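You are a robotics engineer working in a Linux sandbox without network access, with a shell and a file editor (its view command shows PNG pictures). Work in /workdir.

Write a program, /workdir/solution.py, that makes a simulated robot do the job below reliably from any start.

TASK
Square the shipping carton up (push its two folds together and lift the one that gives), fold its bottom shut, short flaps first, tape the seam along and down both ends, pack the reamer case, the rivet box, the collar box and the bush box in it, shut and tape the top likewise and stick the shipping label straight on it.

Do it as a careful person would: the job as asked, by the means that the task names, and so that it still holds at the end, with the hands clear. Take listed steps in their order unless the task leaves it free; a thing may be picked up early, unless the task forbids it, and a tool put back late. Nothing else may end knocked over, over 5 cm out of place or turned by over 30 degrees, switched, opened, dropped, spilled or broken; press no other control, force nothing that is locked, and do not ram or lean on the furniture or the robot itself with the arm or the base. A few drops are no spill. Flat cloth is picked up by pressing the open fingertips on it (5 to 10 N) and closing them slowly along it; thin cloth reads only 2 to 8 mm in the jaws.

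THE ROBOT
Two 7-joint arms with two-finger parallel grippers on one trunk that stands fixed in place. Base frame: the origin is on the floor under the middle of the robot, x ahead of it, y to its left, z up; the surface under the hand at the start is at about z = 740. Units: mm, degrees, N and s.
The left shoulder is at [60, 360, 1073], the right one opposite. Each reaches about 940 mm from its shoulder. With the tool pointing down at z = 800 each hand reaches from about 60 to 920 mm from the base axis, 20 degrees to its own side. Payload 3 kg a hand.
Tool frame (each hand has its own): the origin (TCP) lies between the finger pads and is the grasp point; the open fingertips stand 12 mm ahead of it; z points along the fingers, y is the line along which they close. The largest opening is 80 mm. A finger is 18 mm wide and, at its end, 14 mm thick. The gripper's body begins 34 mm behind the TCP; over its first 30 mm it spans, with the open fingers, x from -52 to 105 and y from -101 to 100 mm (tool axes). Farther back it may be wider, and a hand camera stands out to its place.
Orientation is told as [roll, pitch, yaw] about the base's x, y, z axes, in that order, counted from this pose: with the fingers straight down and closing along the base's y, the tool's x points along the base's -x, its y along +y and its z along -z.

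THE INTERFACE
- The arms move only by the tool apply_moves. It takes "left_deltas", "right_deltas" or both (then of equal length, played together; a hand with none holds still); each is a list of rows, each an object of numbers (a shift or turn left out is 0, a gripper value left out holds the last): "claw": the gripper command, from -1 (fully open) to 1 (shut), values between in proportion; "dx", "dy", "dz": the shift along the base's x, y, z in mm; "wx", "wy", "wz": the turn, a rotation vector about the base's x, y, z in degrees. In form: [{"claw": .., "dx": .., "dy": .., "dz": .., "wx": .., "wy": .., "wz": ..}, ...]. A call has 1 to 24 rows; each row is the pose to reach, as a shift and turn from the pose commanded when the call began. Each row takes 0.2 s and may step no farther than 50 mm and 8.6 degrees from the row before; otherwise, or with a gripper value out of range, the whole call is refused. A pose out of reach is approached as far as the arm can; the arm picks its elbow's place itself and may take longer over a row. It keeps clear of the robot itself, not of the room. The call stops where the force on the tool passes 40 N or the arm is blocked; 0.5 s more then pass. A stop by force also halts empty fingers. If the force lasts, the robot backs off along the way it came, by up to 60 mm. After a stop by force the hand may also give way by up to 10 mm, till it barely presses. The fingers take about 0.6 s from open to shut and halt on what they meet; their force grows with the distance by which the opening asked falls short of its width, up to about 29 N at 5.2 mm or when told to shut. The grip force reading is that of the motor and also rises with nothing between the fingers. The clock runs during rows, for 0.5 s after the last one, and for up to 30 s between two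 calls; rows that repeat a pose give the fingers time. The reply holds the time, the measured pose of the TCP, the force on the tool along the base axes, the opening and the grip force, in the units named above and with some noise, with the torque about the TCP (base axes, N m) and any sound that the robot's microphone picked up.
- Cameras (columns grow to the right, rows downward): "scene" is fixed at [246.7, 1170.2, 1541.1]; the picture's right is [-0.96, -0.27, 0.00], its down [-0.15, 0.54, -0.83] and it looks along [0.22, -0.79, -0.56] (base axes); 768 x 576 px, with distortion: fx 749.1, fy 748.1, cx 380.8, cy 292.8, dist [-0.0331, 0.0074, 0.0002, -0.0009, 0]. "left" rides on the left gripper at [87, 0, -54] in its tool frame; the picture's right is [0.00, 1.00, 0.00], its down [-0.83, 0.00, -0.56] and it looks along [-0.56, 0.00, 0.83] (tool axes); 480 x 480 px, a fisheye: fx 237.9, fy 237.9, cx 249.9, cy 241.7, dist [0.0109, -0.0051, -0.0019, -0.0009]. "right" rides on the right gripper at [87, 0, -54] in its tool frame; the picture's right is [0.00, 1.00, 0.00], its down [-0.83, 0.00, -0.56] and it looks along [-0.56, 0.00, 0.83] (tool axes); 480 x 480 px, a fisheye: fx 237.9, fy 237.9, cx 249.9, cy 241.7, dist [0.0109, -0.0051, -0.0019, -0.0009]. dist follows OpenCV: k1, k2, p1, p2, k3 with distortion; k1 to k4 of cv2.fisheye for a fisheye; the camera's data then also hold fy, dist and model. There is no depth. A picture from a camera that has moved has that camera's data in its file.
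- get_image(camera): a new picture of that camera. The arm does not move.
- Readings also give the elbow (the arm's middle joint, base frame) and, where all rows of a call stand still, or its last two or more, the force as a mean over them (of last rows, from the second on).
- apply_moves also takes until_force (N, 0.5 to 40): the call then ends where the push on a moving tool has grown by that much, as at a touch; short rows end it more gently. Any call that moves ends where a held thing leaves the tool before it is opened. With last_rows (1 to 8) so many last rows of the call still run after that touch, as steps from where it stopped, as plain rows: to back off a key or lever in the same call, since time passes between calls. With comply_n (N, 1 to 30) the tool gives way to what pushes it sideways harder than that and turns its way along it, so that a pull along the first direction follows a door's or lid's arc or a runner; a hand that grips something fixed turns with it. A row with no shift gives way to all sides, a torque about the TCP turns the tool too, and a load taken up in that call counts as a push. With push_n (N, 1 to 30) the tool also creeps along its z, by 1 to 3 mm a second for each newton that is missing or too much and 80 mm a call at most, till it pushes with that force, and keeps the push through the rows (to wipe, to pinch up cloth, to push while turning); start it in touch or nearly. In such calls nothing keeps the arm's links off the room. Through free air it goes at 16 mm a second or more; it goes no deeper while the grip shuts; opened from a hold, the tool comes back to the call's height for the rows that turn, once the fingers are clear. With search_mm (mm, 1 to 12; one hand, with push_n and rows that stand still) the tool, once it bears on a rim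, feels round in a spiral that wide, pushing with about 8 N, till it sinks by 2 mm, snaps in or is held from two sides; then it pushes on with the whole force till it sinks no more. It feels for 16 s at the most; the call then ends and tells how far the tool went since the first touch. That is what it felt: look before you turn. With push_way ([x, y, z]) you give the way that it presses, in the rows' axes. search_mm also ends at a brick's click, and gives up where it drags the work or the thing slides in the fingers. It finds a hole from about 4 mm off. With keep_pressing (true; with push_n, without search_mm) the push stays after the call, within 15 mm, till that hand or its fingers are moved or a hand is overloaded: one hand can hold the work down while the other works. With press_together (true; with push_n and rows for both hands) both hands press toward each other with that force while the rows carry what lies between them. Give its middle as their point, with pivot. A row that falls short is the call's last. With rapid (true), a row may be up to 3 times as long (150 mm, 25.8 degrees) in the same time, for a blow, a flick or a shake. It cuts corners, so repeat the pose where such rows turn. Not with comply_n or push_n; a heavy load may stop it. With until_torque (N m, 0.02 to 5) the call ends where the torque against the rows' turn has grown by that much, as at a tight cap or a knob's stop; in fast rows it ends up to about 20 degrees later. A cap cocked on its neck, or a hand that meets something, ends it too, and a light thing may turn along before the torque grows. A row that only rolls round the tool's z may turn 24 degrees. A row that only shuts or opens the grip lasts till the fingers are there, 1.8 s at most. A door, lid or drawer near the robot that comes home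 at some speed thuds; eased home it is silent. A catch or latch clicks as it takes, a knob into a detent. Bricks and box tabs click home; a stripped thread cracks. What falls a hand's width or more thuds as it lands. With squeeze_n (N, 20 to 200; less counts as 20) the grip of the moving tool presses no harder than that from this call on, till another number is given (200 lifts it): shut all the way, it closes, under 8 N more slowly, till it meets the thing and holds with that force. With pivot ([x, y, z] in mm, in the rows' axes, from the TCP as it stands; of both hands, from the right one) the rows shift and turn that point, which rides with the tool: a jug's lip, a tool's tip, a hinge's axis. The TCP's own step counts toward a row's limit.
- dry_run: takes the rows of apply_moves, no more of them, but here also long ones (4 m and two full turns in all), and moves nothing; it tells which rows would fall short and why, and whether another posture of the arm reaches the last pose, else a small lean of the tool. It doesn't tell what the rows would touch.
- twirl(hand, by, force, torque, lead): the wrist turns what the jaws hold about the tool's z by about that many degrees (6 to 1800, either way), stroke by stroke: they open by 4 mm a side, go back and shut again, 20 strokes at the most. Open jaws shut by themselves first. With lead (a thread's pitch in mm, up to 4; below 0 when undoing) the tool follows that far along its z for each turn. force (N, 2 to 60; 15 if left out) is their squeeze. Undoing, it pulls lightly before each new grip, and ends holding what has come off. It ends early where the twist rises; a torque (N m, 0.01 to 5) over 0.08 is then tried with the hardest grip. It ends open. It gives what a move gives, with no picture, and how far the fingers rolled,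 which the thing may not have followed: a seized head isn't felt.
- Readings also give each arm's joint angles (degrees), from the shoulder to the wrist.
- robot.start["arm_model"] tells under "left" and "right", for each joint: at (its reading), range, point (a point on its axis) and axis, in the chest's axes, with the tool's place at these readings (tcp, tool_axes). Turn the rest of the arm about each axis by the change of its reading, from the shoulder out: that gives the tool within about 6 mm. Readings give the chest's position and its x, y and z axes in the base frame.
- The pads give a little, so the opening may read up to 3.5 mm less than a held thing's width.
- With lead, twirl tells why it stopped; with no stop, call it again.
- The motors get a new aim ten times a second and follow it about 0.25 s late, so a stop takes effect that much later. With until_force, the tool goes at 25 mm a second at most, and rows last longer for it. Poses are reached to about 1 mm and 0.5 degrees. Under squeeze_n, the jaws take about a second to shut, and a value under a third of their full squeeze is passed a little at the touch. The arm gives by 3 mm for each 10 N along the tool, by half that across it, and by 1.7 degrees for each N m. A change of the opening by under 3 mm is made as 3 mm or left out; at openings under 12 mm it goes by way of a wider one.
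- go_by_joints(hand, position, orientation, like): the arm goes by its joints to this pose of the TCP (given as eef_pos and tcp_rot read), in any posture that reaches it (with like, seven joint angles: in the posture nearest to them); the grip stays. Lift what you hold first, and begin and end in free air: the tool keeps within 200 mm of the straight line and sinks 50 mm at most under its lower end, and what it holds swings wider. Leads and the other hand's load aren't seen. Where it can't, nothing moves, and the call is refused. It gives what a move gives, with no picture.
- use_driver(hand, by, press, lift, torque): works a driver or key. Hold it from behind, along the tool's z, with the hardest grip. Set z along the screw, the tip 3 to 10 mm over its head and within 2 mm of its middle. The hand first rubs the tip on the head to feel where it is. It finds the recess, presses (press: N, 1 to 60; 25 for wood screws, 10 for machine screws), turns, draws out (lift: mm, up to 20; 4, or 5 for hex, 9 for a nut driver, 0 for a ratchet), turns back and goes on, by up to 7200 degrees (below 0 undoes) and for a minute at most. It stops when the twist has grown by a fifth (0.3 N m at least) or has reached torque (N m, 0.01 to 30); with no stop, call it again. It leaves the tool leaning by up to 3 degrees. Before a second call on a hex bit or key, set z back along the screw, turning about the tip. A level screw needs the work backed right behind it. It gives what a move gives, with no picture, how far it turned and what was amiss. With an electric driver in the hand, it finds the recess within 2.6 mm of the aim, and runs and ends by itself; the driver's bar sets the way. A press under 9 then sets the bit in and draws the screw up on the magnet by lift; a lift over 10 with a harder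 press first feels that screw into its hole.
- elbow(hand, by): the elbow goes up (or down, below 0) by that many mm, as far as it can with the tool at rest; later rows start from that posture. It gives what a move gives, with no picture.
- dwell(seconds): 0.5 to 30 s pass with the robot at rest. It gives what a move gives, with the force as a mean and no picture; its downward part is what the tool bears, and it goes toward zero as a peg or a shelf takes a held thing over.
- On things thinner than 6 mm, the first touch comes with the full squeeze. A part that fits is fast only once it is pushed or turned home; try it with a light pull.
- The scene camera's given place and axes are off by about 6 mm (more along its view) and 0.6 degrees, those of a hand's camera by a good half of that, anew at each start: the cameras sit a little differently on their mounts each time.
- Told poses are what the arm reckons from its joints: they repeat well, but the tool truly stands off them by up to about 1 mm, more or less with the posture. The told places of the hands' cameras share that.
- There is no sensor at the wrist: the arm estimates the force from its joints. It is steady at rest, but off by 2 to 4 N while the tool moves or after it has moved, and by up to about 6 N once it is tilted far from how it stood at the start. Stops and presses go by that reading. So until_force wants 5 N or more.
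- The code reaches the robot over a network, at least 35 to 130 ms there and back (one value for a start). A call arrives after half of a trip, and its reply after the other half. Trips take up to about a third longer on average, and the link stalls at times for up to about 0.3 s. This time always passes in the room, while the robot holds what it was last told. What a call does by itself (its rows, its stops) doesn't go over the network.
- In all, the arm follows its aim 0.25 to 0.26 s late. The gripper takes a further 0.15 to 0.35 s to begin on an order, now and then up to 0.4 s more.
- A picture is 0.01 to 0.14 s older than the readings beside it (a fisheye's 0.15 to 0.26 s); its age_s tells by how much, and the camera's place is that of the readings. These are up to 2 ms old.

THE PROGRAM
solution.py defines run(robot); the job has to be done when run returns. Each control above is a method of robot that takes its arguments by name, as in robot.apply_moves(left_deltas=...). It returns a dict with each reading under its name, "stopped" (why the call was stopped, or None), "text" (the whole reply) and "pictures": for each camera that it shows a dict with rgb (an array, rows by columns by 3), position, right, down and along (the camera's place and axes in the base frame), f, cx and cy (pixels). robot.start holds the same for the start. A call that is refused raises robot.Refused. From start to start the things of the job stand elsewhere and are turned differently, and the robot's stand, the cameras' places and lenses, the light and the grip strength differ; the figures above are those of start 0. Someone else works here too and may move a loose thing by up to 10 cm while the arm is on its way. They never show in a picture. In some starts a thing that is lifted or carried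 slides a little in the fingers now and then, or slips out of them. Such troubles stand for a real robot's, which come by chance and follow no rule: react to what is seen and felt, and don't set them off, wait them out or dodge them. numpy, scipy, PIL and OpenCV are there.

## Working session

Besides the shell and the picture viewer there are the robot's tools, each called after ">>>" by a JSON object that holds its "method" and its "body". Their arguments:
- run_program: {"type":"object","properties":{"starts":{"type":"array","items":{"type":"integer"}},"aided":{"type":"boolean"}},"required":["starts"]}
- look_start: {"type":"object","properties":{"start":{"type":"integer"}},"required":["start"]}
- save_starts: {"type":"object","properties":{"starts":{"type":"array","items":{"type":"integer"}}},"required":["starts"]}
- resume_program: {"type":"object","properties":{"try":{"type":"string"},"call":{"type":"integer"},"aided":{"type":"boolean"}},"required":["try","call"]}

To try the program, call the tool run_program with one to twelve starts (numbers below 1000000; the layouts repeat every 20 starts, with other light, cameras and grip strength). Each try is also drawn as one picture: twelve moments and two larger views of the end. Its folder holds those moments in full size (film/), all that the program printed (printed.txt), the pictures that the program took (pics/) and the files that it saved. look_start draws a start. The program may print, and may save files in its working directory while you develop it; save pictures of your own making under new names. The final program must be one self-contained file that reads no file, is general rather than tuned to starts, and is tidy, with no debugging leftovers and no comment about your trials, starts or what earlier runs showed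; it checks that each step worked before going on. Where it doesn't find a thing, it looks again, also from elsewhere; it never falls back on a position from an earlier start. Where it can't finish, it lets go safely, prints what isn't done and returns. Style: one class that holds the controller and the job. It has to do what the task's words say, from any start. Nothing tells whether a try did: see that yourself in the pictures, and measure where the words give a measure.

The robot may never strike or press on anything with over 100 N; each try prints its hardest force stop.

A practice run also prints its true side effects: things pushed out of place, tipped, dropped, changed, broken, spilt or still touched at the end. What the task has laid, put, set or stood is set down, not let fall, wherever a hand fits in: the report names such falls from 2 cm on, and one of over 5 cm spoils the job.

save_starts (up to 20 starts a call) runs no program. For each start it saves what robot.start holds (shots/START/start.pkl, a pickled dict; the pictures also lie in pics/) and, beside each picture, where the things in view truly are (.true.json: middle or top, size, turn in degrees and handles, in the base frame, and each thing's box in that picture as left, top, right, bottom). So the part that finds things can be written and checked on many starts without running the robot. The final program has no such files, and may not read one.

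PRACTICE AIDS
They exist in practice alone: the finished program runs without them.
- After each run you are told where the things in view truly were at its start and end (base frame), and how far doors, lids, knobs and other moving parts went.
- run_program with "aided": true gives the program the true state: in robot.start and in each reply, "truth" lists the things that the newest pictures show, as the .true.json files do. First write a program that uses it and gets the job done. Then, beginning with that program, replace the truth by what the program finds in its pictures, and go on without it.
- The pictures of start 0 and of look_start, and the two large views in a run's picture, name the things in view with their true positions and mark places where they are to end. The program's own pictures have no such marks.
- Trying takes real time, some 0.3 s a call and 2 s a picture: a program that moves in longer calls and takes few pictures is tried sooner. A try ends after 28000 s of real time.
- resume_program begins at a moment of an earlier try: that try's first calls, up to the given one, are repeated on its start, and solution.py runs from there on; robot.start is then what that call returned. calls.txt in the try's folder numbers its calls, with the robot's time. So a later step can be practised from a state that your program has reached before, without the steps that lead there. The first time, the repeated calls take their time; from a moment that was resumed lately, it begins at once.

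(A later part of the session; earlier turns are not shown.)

```bash
cd /workdir/src; sed -n 420,700p p4_job.py
```

```text
        self.both([hands(angle) for angle in np.linspace(0, -90, 10)], hold=14)
        self.both([hands(angle) for angle in (-70, -50, -30)]
                  + [raised(hands(-30, -20), 50), raised(hands(-30, -80), 80)])
        require(self.find_carton(SPREAD).long_flaps.max() < -25, "the long flaps did not stay bent out")

    def fold_short_flaps(self):
        """Each hand takes one flap, so that their pushes cancel."""
        def hands(angle, off=0.0, height=0.0):
            reach = np.interp(angle, (0, 30, 55, 80), (60, 56, 40, 33))
            pair = []
            for end, outward in ((-X, Y), (X, -Y)):
                along, face = Z * cos(angle) - end * sin(angle), end * cos(angle) + Z * sin(angle)
                tip = (159 if angle <= 90 else 145) * end + (47 + height) * Z + reach * along + (3 + off) * face
                pair.append(self.carton @ leaning(outward, 30, tip))
            return pair

        self.both([hands(0, 20, 75), hands(0, 12)], opening=80)
        self.both([hands(angle) for angle in (0, 8, 16, 24, 32, 42, 52, 62, 72, 81, 90, 100, 110)], mm=8, hold=10)
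        self.both([hands(90), hands(70), hands(50), hands(50, 0, 70)])

    def fold_long_flaps(self):
        """The right hand keeps the short flaps down until the left long flap covers them."""
        def holder(height, y=-40):
            return self.carton @ leaning(-Y, 10, (0, y, height))

        def on(outward, angle, off=0.0):
            return self.on_long_flap(outward, angle, 62, 55, off)

        def approach(outward):
            return [shift(0, 0, 50) @ on(outward, -55, 45), on(outward, -55, 45), on(outward, -55, 8)]

        self.move(left=[shift(0, 130, 0) @ self.aim["left"], approach(Y)[0]])
        self.move(left=approach(Y)[1:], right=[holder(150), holder(105)])
        self.move(right=holder(42), mm=10, hold=1)
        self.move(left=[on(Y, angle) for angle in np.linspace(-50, 70, 13)], hold=1)
        self.move(right=[holder(95), holder(130, -130)] + approach(-Y))
        self.move(left=[on(Y, angle) for angle in (78, 86, 95)], hold=1)
        self.move(right=[on(-Y, angle) for angle in np.linspace(-50, 95, 15)], hold=1)
        self.call("dwell", seconds=4)
        self.both([(on(Y, angle), on(-Y, angle)) for angle in (80, 65, 50, 35)] + [(on(Y, 35, 60), on(-Y, 35, 60))])

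    def fold(self):
        self.stand_by(yaw=90)
        self.fold_short_flaps()
        self.fold_long_flaps()
        seen = self.find_carton(FOLDED)
        require(seen.long_flaps.min() > 25 and seen.short_flaps.min() > 50, "the flaps did not stay folded")

    # ---------------------------------------------------------------- taping

    def gun_pose(self, hold, x, y, z, lean):
        """Tool pose that puts the roller at x, y, z of the carton, the handle leaning toward the robot."""
        along = np.array([sin(lean), 0, -cos(lean)])
        return self.carton @ frame((x, y, z), np.stack([along, np.cross(-Y, along), -Y], 1)) @ hold

    @staticmethod
    def gun_grasp(gun, x, way, height=0.0, lean=0.0):
        return level(*gun[:3, 3], yaw_of(gun)) @ tool((x, 0, height + abs(lean) / 4), -Z, way * X) @ turn(X, lean)

    def gun_room(self, poses):
        return min(self.room(poses, 50, "tape gun"), self.reach("right", poses), 10)

    def search_gun(self):
        """Look all round the carton for a gun that has fallen."""
        views, window = [], np.append(self.table()[:3], self.carton[1, 3] + 170)
        for outlooks in (GUN_OUTLOOKS, OUTLOOKS):
            views += [view for outlook in outlooks for view in self.look_over(*outlook)]
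            gun, fit = locate_tilted_gun(views, window)
            if fit > 0.6:
                break
        require(fit > 0.45, "the tape gun cannot be found")
        self.gun = gun
        self.park("left")

    def hover_gun(self):
        """Follow the gun with the right hand until it is seen where it was expected. True if it lies flat."""
        searched = False
        for _ in range(6):
            before = self.gun
            if before[1, 3] > self.spot[1] - 300:
                self.park("left")
            poses = [self.gun_grasp(before, *grip, height) for height in (190, 270) for grip in ((88, -1), (40, 1))]
            above = max(poses, key=lambda pose: self.gun_room([pose]))
            self.travel(right=above, height=1040, opening=56, hold=1)
            views = self.look("right")
            gun, fit = locate_gun(views, around(before[:, 3], 120))
            label, label_fit = locate_label(views, around(self.label[:, 3], 120))
            self.label = label if label_fit > 0.35 else self.label
            far, angle = apart(before, gun)
            if fit > 0.5 or fit > 0.3 and far < 20 and angle < 12:
                self.gun = gun
                if far < 25:
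                    return True
            elif not searched:
                self.search_gun()
                searched = True
            else:
                return False
            if abs(self.gun[2, 2]) < 0.9:
                return False
        raise RuntimeError("the tape gun does not stay in one place")

    @staticmethod
    def gun_swing(gun, x, way, top):
        """Tool poses that raise the handle, held at x, by top degrees while the roller stays on the table."""
        return [level(*gun[:3, 3], yaw_of(gun))
                @ shift(236 - (236 - x) * cos(angle), 0, (247 - x) * sin(angle) + 29 * (cos(angle) - 1))
                @ turn(Y, -angle / 3 if top > 60 else angle / 2) @ tool((0, 0, 0), -Z, way * X)
                for angle in range(0, top + 1, 10)]

    def open_place(self, holds):
        """A place with room all round, where a gun is in reach by tool poses given in its frame, and by its end."""
        taken = self.fixtures()[3:] + self.footprints(None) + [rectangle(self.carton, -108, 108, -78, 78)]
        holds = holds + self.gun_swing(np.eye(4), -42, -1, 90)[::9]

        def merit(gun):
            edge = rim(rectangle(gun, -100, 250, -85, 85))
            return min(clearance(edge, taken), self.reach("right", [gun @ hold for hold in holds]) - 30,
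                       *(edge[:, :2].min(0) - (self.near_edge, self.gun_home[1, 3] - 150)))

        spots = itertools.product(range(350, 701, 50), range(-500, -149, 50))
        return max((level(*spot, TABLE + 29, yaw) for spot in spots for yaw in range(-180, 180, 30)), key=merit)

    def grasp_gun(self, pose, put_down, width=22):
        self.travel(right=shift(0, 0, 60) @ pose, height=950, opening=min(80, width + 28))
        self.move(right=pose, mm=5, hold=1, until_force=10)
        require(self.aim["right"][2, 3] < pose[2, 3] + 6, "the fingers missed the tape gun")
        require(abs(self.grip("right", 0, 4) - width) < 0.14 * width + 25 * abs(pose[2, 1]),
                "the fingers did not close on the tape gun")
        self.load["right"] = "tape gun", put_down

    def gun_lift(self):
        """How far a fallen gun must be lifted to clear all on its way."""
        return 100 if self.gun[1, 3] < self.carton[1, 3] - 150 else self.foot + 135

    def release_gun(self, pose, gun):
        self.move(right=shift(0, 0, -1) @ pose, mm=4, hold=1, until_force=12)
        self.release("right", 34)
        self.move(right=shift(0, 0, 150) @ pose)
        self.gun = gun

    def shift_gun(self, x, way, top, lean):
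        """Carry a fallen gun to its place, or into the open if it cannot be held there as for taping.

        Held far from the roll it pivots in the fingers; hung upright, it can be laid on its other side.
        """
        holds, height = self.gun_swing(np.eye(4), x, way if top < 90 else -way, top), self.gun_lift()
        goal = self.gun_home
        if (x, way) != (GUN_GRIP, -1):
            goal = self.open_place([holds[0], holds[-1], shift(0, 0, height) @ holds[-1]])
        up, down = self.gun_swing(self.gun, x, way, top), [goal @ hold for hold in holds]

        def put_down():
            above = shift(0, 0, height) @ down[-1]
            if top:
                self.move(right=frame(above[:3, 3], self.aim["right"][:3, :3]))
            self.travel(right=above, height=0, mm=40, deg=8)
            self.move(right=down[:0:-1] if top else raised(down, 15), mm=25)
            self.release_gun(down[0], goal)

        self.grasp_gun(self.gun_grasp(self.gun, x, way, lean=lean), put_down)
        self.move(right=up[1:] + raised(up[-1:], 30) + raised(up[-1:], height), mm=25)
        put_down()

    def tip_gun(self, pose, way):
        """Carry a gun that stands on the rim of its roll into the open, and tip it on to its side plate."""
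        hold, height = shift(GUN_ROLL[0], 0, 30) @ turn(X, 45) @ tool((0, 0, 35), -Z, way * X), self.gun_lift()
        goal = self.open_place([hold, shift(0, 0, height + 30) @ hold])
        down = goal @ hold

        def put_down():
            self.travel(right=shift(0, 0, height + 30) @ down, height=0, mm=40, deg=8)
            self.move(right=shift(0, 0, 60) @ down, mm=25)
            self.move(right=shift(0, 0, -5) @ down, mm=5, until_force=7)
            self.release("right", 30)
            self.move(right=[self.aim["right"] @ shift(0, 0, -70), shift(0, 0, 170) @ down], mm=10)
            self.gun = goal

        self.grasp_gun(pose, put_down, 54)
        self.move(right=[pose @ shift(0, 0, -40), shift(0, 0, height) @ pose @ shift(0, 0, -40)], mm=25)
        put_down()

    def best_gun_grip(self, gun):
        """The room round the best grip on a fallen gun, and the way to move it with that grip."""
        options = []
        if abs(gun[2, 2]) < 0.6:
            middle = level(*place(gun, GUN_ROLL), math.degrees(math.atan2(-gun[0, 2], gun[1, 2])))
            slope = np.clip(math.degrees(math.atan(-gun[2, 0] / (gun[:3, 0] @ middle[:3, 0]))), -40, 40)
            for way, pitch in itertools.product((-1, 1), (slope, slope - 15, slope + 15)):
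                pose = middle @ turn(Y, pitch) @ tool((0, 0, 35), -Z, way * X)
                room = self.gun_room(descent(pose))
                options.append((min(room, 6) - abs(pitch) / 20, room, functools.partial(self.tip_gun, pose, way)))
        else:
            places = ((-42, 90), (25, 30)) if gun[2, 2] < 0 else ((GUN_GRIP, 0), (25, 30), (-42, 40))
            for (rank, (x, top)), way, lean in itertools.product(enumerate(places), (-1, 1), (0, -8, 8, -16, 16)):
                room = self.gun_room(descent(self.gun_grasp(gun, x, way, lean=lean)))
                options.append((min(room, 6) - rank - abs(lean) / 8, room,
                                functools.partial(self.shift_gun, x, way, top, lean)))
        return max(options, key=lambda option: option[0])[1:]

    def drag_gun(self):
        top = place(self.gun, GUN_ROLL) + np.interp(abs(self.gun[2, 2]), (0.6, 1), (55, 32)) * Z
        others = [self.fixtures()[3], rectangle(self.leaflet, 10, 200, -215, 215),
                  rectangle(self.carton, -80, 80, -50, 50)]
        step, poses = self.plan_drag("right", "tape gun", top, place(self.gun, GUN_OUTLINE), others,
                                     lambda step: self.best_gun_grip(step @ self.gun)[0])
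        self.travel(right=shift(0, 0, 100) @ poses[-1], height=1040, opening=20)
        self.drag("right", "tape gun", poses, 20)
        self.gun = step @ self.gun

    def stow_gun(self):
        """See that the gun lies in its place. If it has fallen, fetch it; if it is upside down, hang it over."""
        for count in range(9):
            flat = self.hover_gun()
            far, angle = apart(self.gun, self.gun_home)
            if flat and far < 30 and angle < 15:
                self.gun_out = False
                return
            room, fetch = self.best_gun_grip(self.gun)
            if (flat or abs(self.gun[2, 2]) < 0.6) and room > (0 if count < 4 else -10):
                fetch()
            else:
                self.drag_gun()
        raise RuntimeError("the tape gun could not be put back")

    def beside_carton(self, hold=GUN_HOLD):
        """Tool pose that holds the gun upright beside the carton, its roller on the table."""
        return self.gun_pose(hold, 0, -160, 11 - self.foot, 10)

    def gun_way(self, gun, x):
        """Tool poses that swing the gun, held at x, from lying to beside the carton, low over all below."""
        held = tool((x, 0, 0), -Z, -X)
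        lying, upright = gun @ held, self.beside_carton() @ shift(GUN_GRIP - x, 0, 0)
        shape = np.concatenate([rim(GUN_OUTLINE + height * Z, 4) for height in (-29, 29)])
        way = [shift(0, 0, 14) @ lying]
        for share in np.linspace(0, 1, 18):
            pose = frame(blend(lying, upright, share ** 2)[:3, 3], blend(lying, upright, share)[:3, :3])
            points = place(pose @ np.linalg.inv(held), shape)
            off_feeder = (np.abs(place(np.linalg.inv(self.label), points)[:, :2] - (15, 0)) - (72, 61)).max(1)
            floor = TABLE + 14 + 78 * ramp(-off_feeder, -30, -10)
            way.append(shift(0, 0, (floor - points[:, 2]).max()) @ pose)
        return way

    def gun_grip(self):
        return held_at(*self.look("right"), self.pose("right"))

    def return_gun(self, x=GUN_GRIP):
        """Swing the gun, held at x, back into its place, or into the open if it has slid far in the fingers."""
        x = min(x, self.gun_grip()[0])
        goal = self.gun_home if x > 30 else self.open_place([tool((x, 0, 0), -Z, -X)])
        way = self.gun_way(goal, x)
        at_carton = self.aim["right"][1, 3] > way[-1][1, 3] + 40
        self.travel(right=way[-1], height=at_carton * (way[-1][2, 3] + self.foot + 110))
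        self.move(right=way[::-1], mm=45, deg=8.4)
        self.release_gun(shift(0, 0, -14) @ way[0], goal)

    def gun_droop(self, lying):
        """How the gun has pivoted in the fingers, given how far its handle was from the camera as it lay."""
        x, distance = self.gun_grip()
        require(x == GUN_GRIP, "the tape gun has slid in the fingers")
        return turn(Y, np.clip(0.57 * (distance - lying), -15, 8))

    def feel_roller(self, touching):
        """Lower the roller to where it should touch. Returns how much farther than reckoned it stands out."""
        self.move(right=shift(0, 0, 9) @ touching, mm=20, hold=2)
        free = self.force("right")[2]
        require(self.move(right=shift(0, 0, -12) @ touching, mm=1, until_force=6), "the tape gun has slipped")
        self.call("dwell", seconds=0.5)
        return self.pose("right")[2, 3] - touching[2, 3] + 0.05 * (self.force("right")[2] - free)

    def run_tape(self, lying):
        """Up the far wall, along the seam, down the near wall, and tilt the gun to cut.

        A weak grip presses the roller on the far wall only if the hand twists and wedges the handle,
        which then creeps out of the fingers. Returns where along its handle the gun is held in the end.
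        """
        droop, twist = self.gun_droop(lying), np.clip(1.6 * (31 - self.now["right_grip_force"]), 0, 21)
        hold = shift(-self.feel_roller(self.beside_carton(GUN_HOLD @ droop)), 0, 0) @ GUN_HOLD

        def gun(x, z, lean, y=0.0):
            return self.gun_pose(hold @ droop, x, y, z, lean)
```

```bash
cd /workdir/src; sed -n 700,949p p4_job.py; cat p3_vision.py final.py t.py
```

```text
            return self.gun_pose(hold @ droop, x, y, z, lean)

        def on_far_wall(z, angle):
            pose = gun(103, z, 6)
            return frame(pose[:3, 3], rot(self.carton[:3, 1], angle) @ pose[:3, :3])

        def on_both_flaps(height):
            return self.carton @ leaning(-X, 10, (-72, 0, height))

        def on_left_flap(height, y=55):
            return self.carton @ leaning(Y, 50, (0, y, height))

        self.move(left=[on_both_flaps(170), on_both_flaps(110)], opening=60)
        self.move(left=on_both_flaps(58), mm=10)
        self.move(left=on_both_flaps(47), mm=2, hold=1)
        self.move(right=[gun(30, 40 - self.foot, 10, -160), gun(136, 6, 6, -130), gun(132, 6, 6)], hold=1)
        droop = self.gun_droop(lying)
        self.move(right=[on_far_wall(6, 0), on_far_wall(6 + twist / 4, twist)], mm=4, deg=4, hold=2)
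        self.move(right=on_far_wall(46 + twist / 4, twist), mm=4, hold=1)
        hold = shift(-twist / 2, 0, 0) @ hold
        self.move(right=[on_far_wall(46, 0), gun(106, 54, 6), gun(108, 60, 6), gun(108, 68, 8)], mm=3, deg=4)
        hold = shift(-self.feel_roller(gun(102, 62.5, 10)), 0, 0) @ hold
        self.move(left=on_both_flaps(47), mm=3)
        self.move(right=gun(62, 61, 10), mm=7)
        self.move(left=[on_both_flaps(90), on_left_flap(110, 70), on_left_flap(70)])
        self.move(left=on_left_flap(45), opening=80, mm=5, hold=1)
        self.move(right=[gun(0, 58.5, 25), gun(-60, 56.5, 38), gun(-104, 56, 42)], mm=10)
        self.move(right=[gun(-112, 66, 48), gun(-118, 64, 58), gun(-122, 58, 70), gun(-122, 44, 80)],
                  mm=5, deg=6, hold=2)
        free = self.force("right")
        for deeper in (0, 2.5, 2.5):
            hold = shift(deeper, 0, 0) @ hold
            self.move(right=gun(-113, 44, 80), mm=2, hold=2)
            if (free - self.force("right")) @ self.carton[:3, 0] > 5:
                break
        self.move(right=gun(-113, 0, 80), mm=4, hold=1)
        self.move(right=[gun(-119, 0, 70), gun(-118, 0, 55)], deg=6)
        self.sounds = ""
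        for lean in (46, 39, 32):
            if "snap" not in self.sounds:
                self.move(right=gun(-117, 0, lean), deg=4, hold=1)
        self.move(right=[gun(-150, 0, 40), gun(-150, 110, 25)], mm=25)
        self.raise_elbow("right")
        self.move(left=[on_left_flap(90), on_left_flap(170, 160)],
                  right=[gun(-100, 120, 15, -40), gun(-20, 105, 10, -160)])
        self.raise_elbow("right")
        return 236 + hold[0, 3]

    def is_taped(self):
        seen = self.find_carton(CLOSED)
        return seen.long_flaps.min() > 62 and taped_share(seen.views, self.carton) > 0.6

    def tape(self):
        if self.gun_out:
            if self.is_taped():
                return
            self.stand_by(yaw=50)
            self.stow_gun()
            self.find_carton(FOLDED)
        self.put_right()
        self.stand_by(yaw=50)
        require(self.hover_gun(), "the tape gun does not lie flat")
        if self.gun_home is None or apart(self.gun, self.gun_home)[0] > 35:
            self.gun_home = self.gun
        self.gun_out = True
        self.grasp_gun(self.gun_grasp(self.gun, GUN_GRIP, -1), self.return_gun)
        _, lying = self.gun_grip()
        self.move(right=self.gun_way(self.gun, GUN_GRIP), mm=45, deg=8.4)
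        self.return_gun(self.run_tape(lying))
        require(self.is_taped(), "the tape does not run along the seam and down both ends")

    # ---------------------------------------------------------------- packing

    def bring_over(self, over):
        """Carry a box low to the carton's left side, then over the long flap to between the short ones."""
        beside = frame(place(self.carton, (0, 250, 165)), over[:3, :3])
        self.carry(shift(0, 0, -95) @ beside)
        self.move(left=[beside, beside, over, over, shift(0, 0, -25) @ over, shift(0, 0, -55) @ over])

    def pack(self, name):
        """Lower a box into the carton, the hand's body between the short flaps or over the long ones."""
        _, point, camera, pitch = PACKED[name]
        over = self.carton @ tool((*point[:2], 165), -Z, camera) @ turn(Y, pitch)
        self.park("right")
        if name in self.tumbled:
            self.travel(left=over, opening=80, hold=1)
            if seen_inside(*self.look("left"), self.carton, name) > 200:
                del self.boxes[name]
                return
            self.find_box(name, self.look_over(*OUTLOOKS[1]), self.table())
        for _ in range(5):
            grasp = self.hover(name, True)
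            if grasp:
                break
            self.set_aside(name)
        require(grasp, f"there is no room to grasp the {name}")
        self.pick(name, grasp)
        pose = shift(0, 0, point[2] - 165 + self.sizes[name][2] - BOXES[name][2]) @ over
        self.bring_over(over)
        self.move(left=pose, mm=5, hold=1, until_force=12)
        require(self.aim["left"][2, 3] < pose[2, 3] + 12, f"the {name} does not go into the carton")
        self.release("left", 8)
        self.tumbled.add(name)
        self.move(left=over, mm=20, hold=1)
        pose, _, _, fit = locate_carton(self.look("left"), self.carton, -self.foot, SPREAD, 15)
        if fit < 0.3 or apart(pose, self.carton)[0] > 3 or len(self.boxes) == 1:
            self.find_carton(SPREAD)
        del self.boxes[name]

    # ---------------------------------------------------------------- labelling

    @staticmethod
    def at_edge(origin, pitch, x, z):
        """Tool that points along x of a frame and down by pitch, one finger over the other."""
        along = np.array([cos(pitch), 0, -sin(pitch)])
        return origin @ tool(np.array([x, 0, z]) - 12 * along, along, -Y)

    def take_label(self):
        """Pinch the end of the label that stands out from the feeder and peel it off."""
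        def at(x, z):
            return self.at_edge(self.label, 57, x, z)

        for _ in range(5):
            before = self.label
            self.travel(right=self.label @ tool((-30, 0, 140), -Z, -X), opening=40, hold=1)
            self.find_label(self.look("right"), around(before[:, 3], 120))
            if apart(before, self.label)[0] < 25:
                break
        self.go_by_joints("right", at(-55, 130), ELBOW_OUT)
        self.move(right=at(-55, 3), mm=20)
        self.move(right=at(-31, 3), mm=4, until_force=10)
        self.move(right=at(-27, 15.5), mm=3, hold=1)
        for opening in (28, 20, 12, 0):
            self.grip("right", opening, 3)
        self.move(right=[at(-26, 33), at(-12, 72), at(-8, 130)], mm=6, hold=1)
        _, still_there = locate_label(self.look("right"), around(self.label[:, 3], 20))
        require(still_there < 0.3, "the label stayed on its feeder")

    def label_place(self):
        return self.carton @ shift(0, 36.5, 52)

    def on_label(self, x, height):
        return self.label_place() @ leaning(rot(Z, 45) @ X, 35, (x, 0, height))

    def lay_label(self):
        """Lay the label's free end down until it lies straight, and pin it while the fingers let go."""
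        aim = self.label_place()
        for again in (True, True, True, False):
            way = [self.at_edge(aim, *step) for step in ((35, -21, 110), (35, -19, 70), (38, -25, 50), (48, -29, 34))]
            self.travel(right=way[0], height=0, hold=2)
            self.move(right=way[1:], mm=5, hold=2)
            self.move(right=self.at_edge(aim, 50, -30, 12), mm=1.5, until_force=5)
            seen, fit = locate_label_end(*self.look("right"), self.label_place())
            far, angle = apart(seen, self.label_place())
            if not again or fit < 0.45 or far < 6 and angle < 1.6:
                break
            self.move(right=way[::-1], mm=8)
            aim = self.label_place() @ np.linalg.inv(seen) @ aim
        self.travel(left=self.on_label(38, 14) @ shift(0, 0, -90), opening=20)
        self.move(left=self.on_label(38, 14), mm=15)
        self.move(left=self.on_label(38, -8), mm=3, until_force=7)
        self.move(left=shift(0, 0, -4) @ self.aim["left"], hold=2)
        self.move(right=shift(0, 0, 4) @ self.aim["right"], opening=12, hold=3)
        self.move(right=self.at_edge(aim, 50, -60, 30), mm=3)
        self.move(right=self.at_edge(aim, 50, -110, 100), mm=15)
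        self.stand_by(["right"], yaw=50)

    def press_label(self):
        self.travel(left=self.on_label(38, 15), height=900, opening=20)
        for x in (38, 0, -36):
            self.move(left=self.on_label(x, 15))
            self.move(left=self.on_label(x, -8), mm=3, until_force=8)
            self.move(left=self.on_label(x, 15))
        self.travel(left=self.label_place() @ tool((0, 0, 140), -Z, Y), height=0, opening=80, hold=1)
        seen, fit = locate_label(self.look("left"), around(self.carton[:, 3], 80), 106, 0)
        require(fit > 0.35 and abs(wrap(yaw_of(seen) - yaw_of(self.carton), 180)) < 6,
                "the label does not lie straight on the carton")

    def stick_label(self):
        self.stand_by(yaw=50)
        self.take_label()
        self.lay_label()

    # ---------------------------------------------------------------- the job

    def lower(self, hand):
        """Lower what a hand holds until it touches down, wherever that is."""
        self.one(hand, shift(0, 0, TABLE + 15 - self.aim[hand][2, 3]) @ self.aim[hand], mm=5, until_force=8)

    def let_go(self):
        """After a mishap: put down what is still held, open the hands and draw them clear."""
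        self.call("dwell", seconds=0.5)
        for hand, (name, put_down) in list(self.load.items()):
            for way_down in (put_down, put_down, functools.partial(self.lower, hand)):
                    if hand in self.load and self.opening(hand) > 10:
                        self.raise_elbow(hand)
                        self.one(hand, shift(0, 0, max(0, 1000 - self.aim[hand][2, 3])) @ self.aim[hand], mm=20)
                        way_down()
            if self.load.pop(hand, None):
                self.tumbled.add(name)
        for hand in HANDS:
            with contextlib.suppress(RuntimeError, self.robot.Refused):
                self.grip(hand, min(80, self.opening(hand) + 20))
                self.one(hand, self.aim[hand] @ shift(0, 0, -50 * (self.aim[hand][2, 3] < 1020)), mm=15)
        for hand in HANDS:
            with contextlib.suppress(RuntimeError, self.robot.Refused):
                self.travel(**{hand: self.aside(hand, 50)}, height=1040)
            with contextlib.suppress(RuntimeError, self.robot.Refused):
                if self.aim[hand][2, 3] > 850:
                    self.go_by_joints(hand, self.aside(hand, 50), ELBOW_UP)

    def attempt(self, step, tries=6):
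        """Run a step; after a mishap let go, see how the carton stands and try again."""
        before = self.carton, self.foot, self.flaps
        for count in range(1, tries + 1):
            try:
                if count > 1:
                    self.carton, self.foot, self.flaps = before
                    if self.foot:
                        self.find_carton(self.flaps)
                return step()
            except Exception as trouble:
                print(f"Trouble: {trouble}")
                self.let_go()
                if count == tries:
                    raise

    def plan(self):
        return [
            ("square the carton up", [self.survey, self.square]),
            ("fold the bottom shut", [self.stand_up, self.swing_round, self.spread, self.fold]),
            ("tape the bottom", [self.tape, self.stow_gun]),
            ("turn the carton over", [self.lay_down, self.set_upright, self.spread]),
            *((f"pack the {name}", [functools.partial(self.pack, name)]) for name in PACKED),
            ("shut the top", [self.fold]),
            ("tape the top", [self.tape, self.stow_gun]),
            ("stick the label on", [self.stick_label, self.press_label, self.stand_by]),
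        ]

    def work(self):
        plan = self.plan()
        for index, (_, steps) in enumerate(plan):
            try:
                for step in steps:
                    self.attempt(step)
            except Exception:
                print("Not done: " + "; ".join(task for task, _ in plan[index:]))
                return
        print("The carton is packed, taped and labelled.")

    # ---------------------------------------------------------------- looking

    def look(self, *hands):
        views = []
        for hand in hands:
            view = make_view(self.call("get_image", camera=hand)["pictures"][hand], self.opening(hand))
            if hand not in self.wood:
                self.wood[hand] = wood_colour(view)
            view.hand, view.pose = hand, view.told @ self.mount[hand]
            view.colours -= self.wood[hand]
            view.kinds = classify(view.colours)
            views.append(view)
        return views

    def look_over(self, x, y, z, tilt, yaw, opening=80):
        """Views of both hands from poses that mirror each other."""
        self.travel(*(eye((x, y * SIDE[hand], z), tilt, yaw * SIDE[hand]) for hand in HANDS),
                    height=980 if self.foot is None else 1040, opening=opening, hold=1)
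        return self.look(*HANDS)

    def seek(self, name, locate, good, views, window, wide=None):
        """What locate finds in the views; unless it fits well, search the table from other places too."""
        best = locate(views, window)
        for outlook in OUTLOOKS:
            if best[1] < good:
                other = locate(self.look_over(*outlook), self.table() if wide is None else wide)
                best = max(best, other, key=lambda found: found[1])
        require(best[1] > 0.7 * good, f"the {name} cannot be found")
        return best[0]

    def table(self):
        return np.array([self.near_edge, self.leaflet[0, 3] + 130, -650, self.left_edge])

    def survey(self):
        """Look the table over from three sides, true up the cameras and find everything."""
        views = self.look_over(470, 230, 1200, 15, 0, 0)
        views += self.look_over(520, 170, 1050, 25, 40) + self.look_over(520, 310, 1050, 25, -100)
        self.mount = true_mounts(views)
        for view in views:
            view.pose = view.told @ self.mount[view.hand]
        self.leaflet = self.seek("leaflet", locate_leaflet, 0.3, views, (600, 900, -150, 200), (500, 1000, -400, 400))
        self.near_edge, self.left_edge = table_edges(views, self.leaflet)
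        self.find_flat(views, (self.near_edge + 100, 750, -300, 350), 0.35)
        self.gun = self.seek("tape gun", locate_gun, 0.45, views, (self.near_edge + 20, 650, -620, -150))
        self.find_label(views, (520, 900, -560, -120), 0.26)
        for name in BOXES:
            self.find_box(name, views, self.table() + (0, -100, 350, 0), 0.28)
        self.choose_spot()

    def find_flat(self, views, window, good=0.4):
        self.carton = self.seek("flat carton", locate_flat, good, views, window)

    def find_label(self, views, window, good=0.3):
        self.label = self.seek("label", locate_label, good, views, window)

    def sight_box(self, name, views, window):
        """Pose and size of a box, which lies flat unless it has tumbled on to a side or an end, and the fit."""
        taken = self.footprints(name) + self.fixtures()
        taken += [rectangle(self.carton, -108, 108, -78, 78)] if self.foot else []
        options = []
        for order in ((0, 1, 2), (0, 2, 1), (1, 2, 0))[:3 if name in self.tumbled else 1]:
            size = tuple(BOXES[name][axis] for axis in order)
            pose, fit = locate_box(views, name, window, size, taken)
            options.append((fit + 0.1 * (not options), (pose, size), fit))
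        return max(options, key=lambda option: option[0])[1:]

    def find_box(self, name, views, window=None, good=0.35):
        window = around(self.boxes[name][:, 3], 120) if window is None else window
        sight = functools.partial(self.sight_box, name)
        self.boxes[name], self.sizes[name] = self.seek(name, sight, good, views, window)

    def check_neighbours(self, name, views):
        """Note where the boxes near one are now, as far as the views show them well."""
        for other, box in self.boxes.items():
            if other != name and apart(box, self.boxes[name])[0] < 220:
                found, fit = self.sight_box(other, views, around(box[:, 3], 110))
                if fit > 0.5:
                    self.boxes[other], self.sizes[other] = found

    def find_carton(self, flaps):
        """Look at the squared carton from two corners, and from the sides if it is not as expected.

        Returns the views, with the flap angles and the shear that they show.
        """
        hands, views = [hand for hand in HANDS if hand not in self.load], []
        for x, y, tilt, yaw in ((195, 195, 52, -135), (0, 280, 45, -90)):
            self.travel(**{hand: eye(self.carton[:3, 3] + (x * SIDE[hand], y * SIDE[hand], 225), tilt,
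                                     yaw + 180 * (hand == "right")) for hand in hands}, height=1030, hold=1)
            views += self.look(*hands)
            pose, angles, shear, fit = locate_carton(views, self.carton, -self.foot, flaps)
            if len(views) > 1 and fit > 0.3 and np.abs(angles - flaps).max() < 25:
                break
        for x, y, yaw in itertools.product((0, -150), (120, -120), (-25, 25)):
            if fit < 0.3:
                guess = frame(self.carton[:3, 3] + (x, y, 0), rot(Z, yaw) @ self.carton[:3, :3])
                other = locate_carton(views, guess, -self.foot, flaps)
                pose, angles, shear, fit = other if other[3] > fit else (pose, angles, shear, fit)
        require(fit > 0.27, "the carton cannot be found")
        self.carton, self.flaps = pose, flaps
        return SimpleNamespace(views=views, long_flaps=angles[:2], short_flaps=angles[2:], shear=shear)


def run(robot):
    Packer(robot).work()
@dev
def run(s):
    s.work(); s.pic('scene')
```

```bash
cd /workdir/dev; cat ed.py; cat st.py; cat ../src/aid.py
```

```text
import os
os.chdir('/workdir/src')
def sub(f,a,b):
    s=open(f).read(); assert s.count(a)==1,(f,a,s.count(a)); open(f,'w').write(s.replace(a,b))
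def cut(f,a,b,new):
    s=open(f).read(); i=s.index(a); j=s.index(b,i) if b else len(s); open(f,'w').write(s[:i]+new+s[j:])
H,S,M,V,P,A='p1_head.py','p1_see.py','p2_motion.py','p3_vision.py','p4_job.py','aid.py'
# usage: st.py RUN N 'body'  -> src/r.py
import sys,glob,pickle,base64
f=[f for f in sorted(glob.glob(f'/workdir/runs/{sys.argv[1]}/state_*.pkl')) if int(f[-8:-4])<=int(sys.argv[2])][-1]; print(f)
open('/workdir/src/r.py','w').write(f"STATE={base64.b64encode(open(f,'rb').read())!r}\n@dev\ndef run(s):\n    s.restore(); s.n={sys.argv[2]}\n    {sys.argv[3]}\n")
import os; os.system('/workdir/src/mk r.py')

import time
Trouble=RuntimeError
np.set_printoptions(precision=1,suppress=True,linewidth=200)
class Dev(Packer):
    TRUTH=True
    def __init__(s,robot):
        s.f=open('log.txt','a'); s.n=0; s.T={}; s.note(robot.start); super().__init__(robot)
    def log(s,*a): print(*a,file=s.f,flush=True)
    def note(s,o):
        if o.get('truth'): s.fresh={t['name'].replace('shipping carton ',''):t for t in o['truth']}; s.T.update(s.fresh)
    def call(s,name,**kw):
        import sys
        o=super().call(name,**kw); s.n+=1; s.note(o); s.last=o
        f=sys._getframe(1)
        while f.f_code.co_name in('call','play','move','one','both','grip','travel','look','pic','release','carry'): f=f.f_back
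        if 'left_eef_pos' in o and name!='get_image':
            hs=[h for h in HANDS if h+'_deltas' in kw or kw.get('hand')==h] or HANDS
            s.log(f"#{s.n} t={o['time_s']} {f.f_code.co_name}",*[f"{h[0].upper()} {np.round(o[h+'_eef_pos']).astype(int)} {np.round(o[h+'_tcp_rot']).astype(int)} F{np.round(o[h+'_ft_force']).astype(int)} M{o[h+'_torque']} o{o[h+'_opening']:.0f}{'g%.0f'%o[h+'_grip_force'] if o[h+'_grip_force']>5 else ''} Q{np.round(o[h+'_joint angles']).astype(int)}" for h in hs],o['stopped'] or '',
              *[f'{k}: {v}' for k,v in o.items() if not any(k.startswith(p) for p in('left_','right_','chest','time_s','stopped','text','truth','pictures','right joints','left joints'))])
        return o
    def pic(s,c='scene'):
        o=s.call('get_image',camera=c); out=[]
        for t in o.get('truth') or []:
            n=t['name']
            if n=='shipping carton': out.insert(0,f"carton {t['centre']} yaw {t['yaw']} tilt {t['tilt']}")
            elif n=='shipping label' and t['centre'][2]!=815: out.insert(0,f"LABEL {t['centre']} yaw {t['yaw']} tilt {t['tilt']} z {t['foot_top_z']}")
            elif 'now' in t: out.append(''.join(w[0] for w in n.split()[2:]).replace('bbf','Bb').replace('btf','Bt').replace('bw','Bw')+f"={t['now']:.1f}")
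        s.log(f'#{s.n} PIC',c,' '.join(sorted(out))); return o
    def tf(s,n,dz=0,dyaw=0,key='centre'):
        t=s.T[n]; p=t[key] if key=='centre' else t[key][0]
        return level(p[0],p[1],p[2]+dz,t['yaw']+dyaw)
    def restore(s):
        import pickle,base64; s.slant=0; s.__dict__.update(pickle.loads(base64.b64decode(STATE)))
    def save(s):
        import pickle
        pickle.dump({k:v for k,v in s.__dict__.items() if k in('mount','wood','boxes','sizes','gun','gun_home','gun_out','label','carton','flaps','spot','slant','near_edge','left_edge','leaflet','tumbled','foot')},open(f'state_{s.n:04}.pkl','wb'))
    def look(s,*hands):
        import pickle,sys
        V=[]
        for h in hands:
            v,=super().look(h); V.append(v); tag=getattr(s,'tag',None) or sys._getframe(1).f_code.co_name
            pickle.dump(dict(hand=h,tag=tag,picture=s.last['pictures'][h],truth=s.last.get('truth'),opening=s.opening(h),tool=s.pose(h),mount=s.mount[h],wood=s.wood[h],carton=s.carton,boxes=dict(s.boxes),gun=s.gun,label=s.label,n=s.n),open(f'v_{s.n:03}_{tag}_{h}.pkl','wb'))
        return V
    def snap(s,tag,*hands):
        s.tag=tag; s.look(*hands); s.tag=None
    def err(s,F,n,key='centre',d=0,per=360):
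        r=f"{n} {F[:3,3]} {yaw_of(F):.1f} fit {s.fits}"
        if n in getattr(s,'fresh',{}):
            t=s.fresh[n]; p=t[key] if key=='centre' else t[key][0]; r+=f" err {F[:2,3]-p[:2]} {wrap(yaw_of(F)-t.get('yaw',0)-d,per):.1f} tilt {t.get('tilt')}"
        s.log('    SEEN',r)
    def seek(s,name,locate,*a):
        s.fits=[]
        def l(*b):
            r=locate(*b); s.fits.append(round(float(r[1]),2)); return r
        try: return super().seek(name,l,*a)
        except Trouble: s.log('    NOT FOUND',name,s.fits); raise
    def find_box(s,name,*a,**k): super().find_box(name,*a,**k); s.err(s.boxes[name],name,per=180)
    def check_neighbours(s,name,v):
        b=dict(s.boxes); super().check_neighbours(name,v)
        for n in b:
            if b[n] is not s.boxes[n]: s.fits=f'nb moved {apart(b[n],s.boxes[n])[0]:.0f}'; s.err(s.boxes[n],n,per=180)
    def hover_gun(s):
        r=super().hover_gun(); s.fits=(GF[:],r); GF.clear(); s.err(s.gun,'red tape gun','handles'); return r
    def search_gun(s):
        try: super().search_gun()
        finally: s.fits=('SEARCH',GF[:],s.gun[:3,2].round(2).tolist()); GF.clear(); s.err(s.gun,'red tape gun','handles')
    def find_label(s,*a): super().find_label(*a); s.err(s.label,'shipping label',d=90)
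    def find_flat(s,*a): super().find_flat(*a); s.err(s.carton,'shipping carton')
    def survey(s):
        super().survey(); s.log('    SURVEY spot',s.spot,'slant',round(s.slant),'edges',s.near_edge,s.left_edge,'leaflet',s.leaflet[:2,3])
    def find_carton(s,flaps):
        before=s.carton; s.fresh={}; s.T={k:v for k,v in s.T.items() if 'wall' not in k and 'flap' not in k and k!='shipping carton'}
        try: r=super().find_carton(flaps)
        finally: s.log('    CARTON',*[f"{p[:2,3]} yaw {math.degrees(math.atan2(-p[0,1],p[1,1])):.1f} moved {apart(p,before)[0]:.0f} flaps {fl.astype(int)} shear {sh:.0f} fit {fit:.2f};" for p,fl,sh,fit in LAST],s.truth_carton(LAST[-1][0]) if LAST else ''); LAST.clear()
        if flaps==CLOSED: s.log('    TAPE',taped_share(r.views,s.carton))
        return r
    def truth_carton(s,p):
        T=s.T; r=''
        for a,b in (('shipping carton','back wall'),('left wall','right wall')):
            if a in T and b in T: r=f"err {p[:2,3]-(np.array(T[a]['centre'][:2])+T[b]['centre'][:2])/2}"; break
        return r+' '+' '.join(sorted(''.join(w[0] for w in n.split()).replace('bbf','Bb').replace('btf','Bt').replace('bw','Bw')+f"={t['now']:.0f}" for n,t in T.items() if 'now' in t and ('flap' in n or n=='left wall')))
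    def gun_droop(s,l):
        r=super().gun_droop(l); t=s.T.get('red tape gun'); tr=None
        if t:
            inv=np.linalg.inv(s.pose('right')); h=place(inv,t['handles'][0]); c=place(inv,t['centre']); tr=np.degrees(np.arctan2(c[2]-h[2],h[0]-c[0])).round(1)
        s.log('    DROOP %.1f'%-gap(np.eye(4),r)[1][1],'true',tr); return r
    def feel_roller(s,t):
        r=super().feel_roller(t); s.log('    FEEL %.1f'%r); return r
    def release_gun(s,*a):
        s.pic('scene'); super().release_gun(*a)
    def drop_at(s,where):
        s.stand_by(yaw=50); s.hover_gun(); s.gun_home=s.gun; s.gun_out=True
        s.grasp_gun(s.gun_grasp(s.gun,GUN_GRIP,-1),s.return_gun); way=s.gun_way(s.gun,GUN_GRIP)
        g=lambda x,z,l,y=0:s.gun_pose(GUN_HOLD,x,y,z,l)
        there=[g(30,40-s.foot,10,-160),g(136,6,6,-130),g(132,6,6)]; back=[g(-20,105,10,-160),g(-100,120,15,-40),g(-150,110,25)]
        path=way[:where] if isinstance(where,int) else way+(there if where[0]=='t' else back)[:int(where[1])]
        s.move(right=path,mm=45,deg=8.4); s.release('right',58); s.call('dwell',seconds=2); s.pic('scene'); s.pic('right')
        s.log('DROPPED',where,s.T.get('red tape gun')); s.let_go()
    def drops(s,*W):
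        for w in W:
            try: s.drop_at(w)
            except Trouble as e: s.log('EARLY',e); s.let_go()
            s.attempt(s.stow_gun,3); s.find_carton(s.flaps); s.log('RECOVERED',w)
    def drop_views(s,w):
        s.drop_at(w); s.tag='drop'
        for o in OUTLOOKS: s.look_over(*o)
        s.stand_by()
        for p in ((380,-120,1180,15,40),(620,-80,1180,15,90),(400,-330,1080,35,60),(600,-330,1080,35,110)):
            s.travel(right=eye(p[:3],*p[3:]),height=1040,hold=1); s.look('right')
        s.stand_by(yaw=50); s.pic('scene')
    def recover(s):
        s.gun_home=s.gun
        try: s.find_carton(s.flaps)
        except Trouble as e: s.log('EARLY',e)
        s.stand_by(yaw=50); s.attempt(s.stow_gun,3); s.find_carton(s.flaps); s.put_right(); s.log('RECOVERED'); s.pic('scene')
    DROP=None
    def bring_over(s,over):
        if not s.DROP: return super().bring_over(over)
        y,z=s.DROP.pop(0); beside=frame(place(s.carton,(0,250,165)),over[:3,:3]); s.carry(shift(0,0,-95)@beside)
        y0=place(np.linalg.inv(s.carton),over[:3,3])[1]; at=frame(place(s.carton,(0,max(y,y0),z)),over[:3,:3])
        s.move(left=[beside,beside,frame(place(s.carton,(0,max(y,y0),165)),over[:3,:3]),at]); s.grip('left',80,4); s.inside()
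        raise RuntimeError('dropped on purpose')
    def inside(s):
        s.snap('inside','left'); inv=np.linalg.inv(s.carton)
        s.log('    INSIDE',*[f"{n[:4]} {place(inv,t['centre']).round()} yaw {t['yaw']:.0f} tilt {t['tilt']};" for n,t in s.fresh.items() if n in BOXES and np.abs(place(inv,t['centre'])[:2]).max()<160])
    first=0
    def plan(s): return super().plan()[s.first:]
    def work(s,first=0): s.first=first; super().work()
    WATCH=False
    def move(s,left=None,right=None,**k):
        import sys; r=super().move(left,right,**k)
        if s.WATCH and left is not None and sys._getframe(1).f_code.co_name=='run_tape':
            s.call('get_image',camera='scene'); T=s.fresh; s.log('    WATCH',*[f"{n} {T[n]['centre'][:2]}" for n in T if n in('shipping carton','left wall','right wall','back wall')],T.get('shipping carton',{}).get('yaw'))
        return r
    def let_go(s):
        import sys,traceback; s.log('MISHAP',sys.exc_info()[1],'' if isinstance(sys.exc_info()[1],Trouble) else traceback.format_exc()); s.save(); s.pic('scene'); s.snap('mishap',*HANDS); super().let_go()
    def attempt(s,step,*a):
        s.log('STEP',getattr(step,'__name__',None) or step.args,f'#{s.n}'); s.save(); return super().attempt(step,*a)
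LAST=[]; GF=[]
def noting(f):
    def g(*a):
        r=f(*a); GF.append(round(float(r[1]),2)); return r
    return g
locate_gun,locate_tilted_gun=noting(locate_gun),noting(locate_tilted_gun)
_lle=locate_label_end
def locate_label_end(v,e):
    r=_lle(v,e); print('    LABELEND',place(np.linalg.inv(e),r[0][:3,3]),round(wrap(yaw_of(r[0])-yaw_of(e)),1),round(r[1],2),file=open('log.txt','a')); return r
_locate_carton=locate_carton
def locate_carton(*a):
    r=_locate_carton(*a); LAST.append(r); return r
def dev(job):
    def run(robot):
        s=Dev(robot)
        try: job(s)
        except Trouble as e:
            s.log('TROUBLE',e,s.now['text'][:0]); s.pic('scene'); s.pic('left'); s.pic('right')
        except Exception:
            import traceback; s.log(traceback.format_exc())
    return run
```

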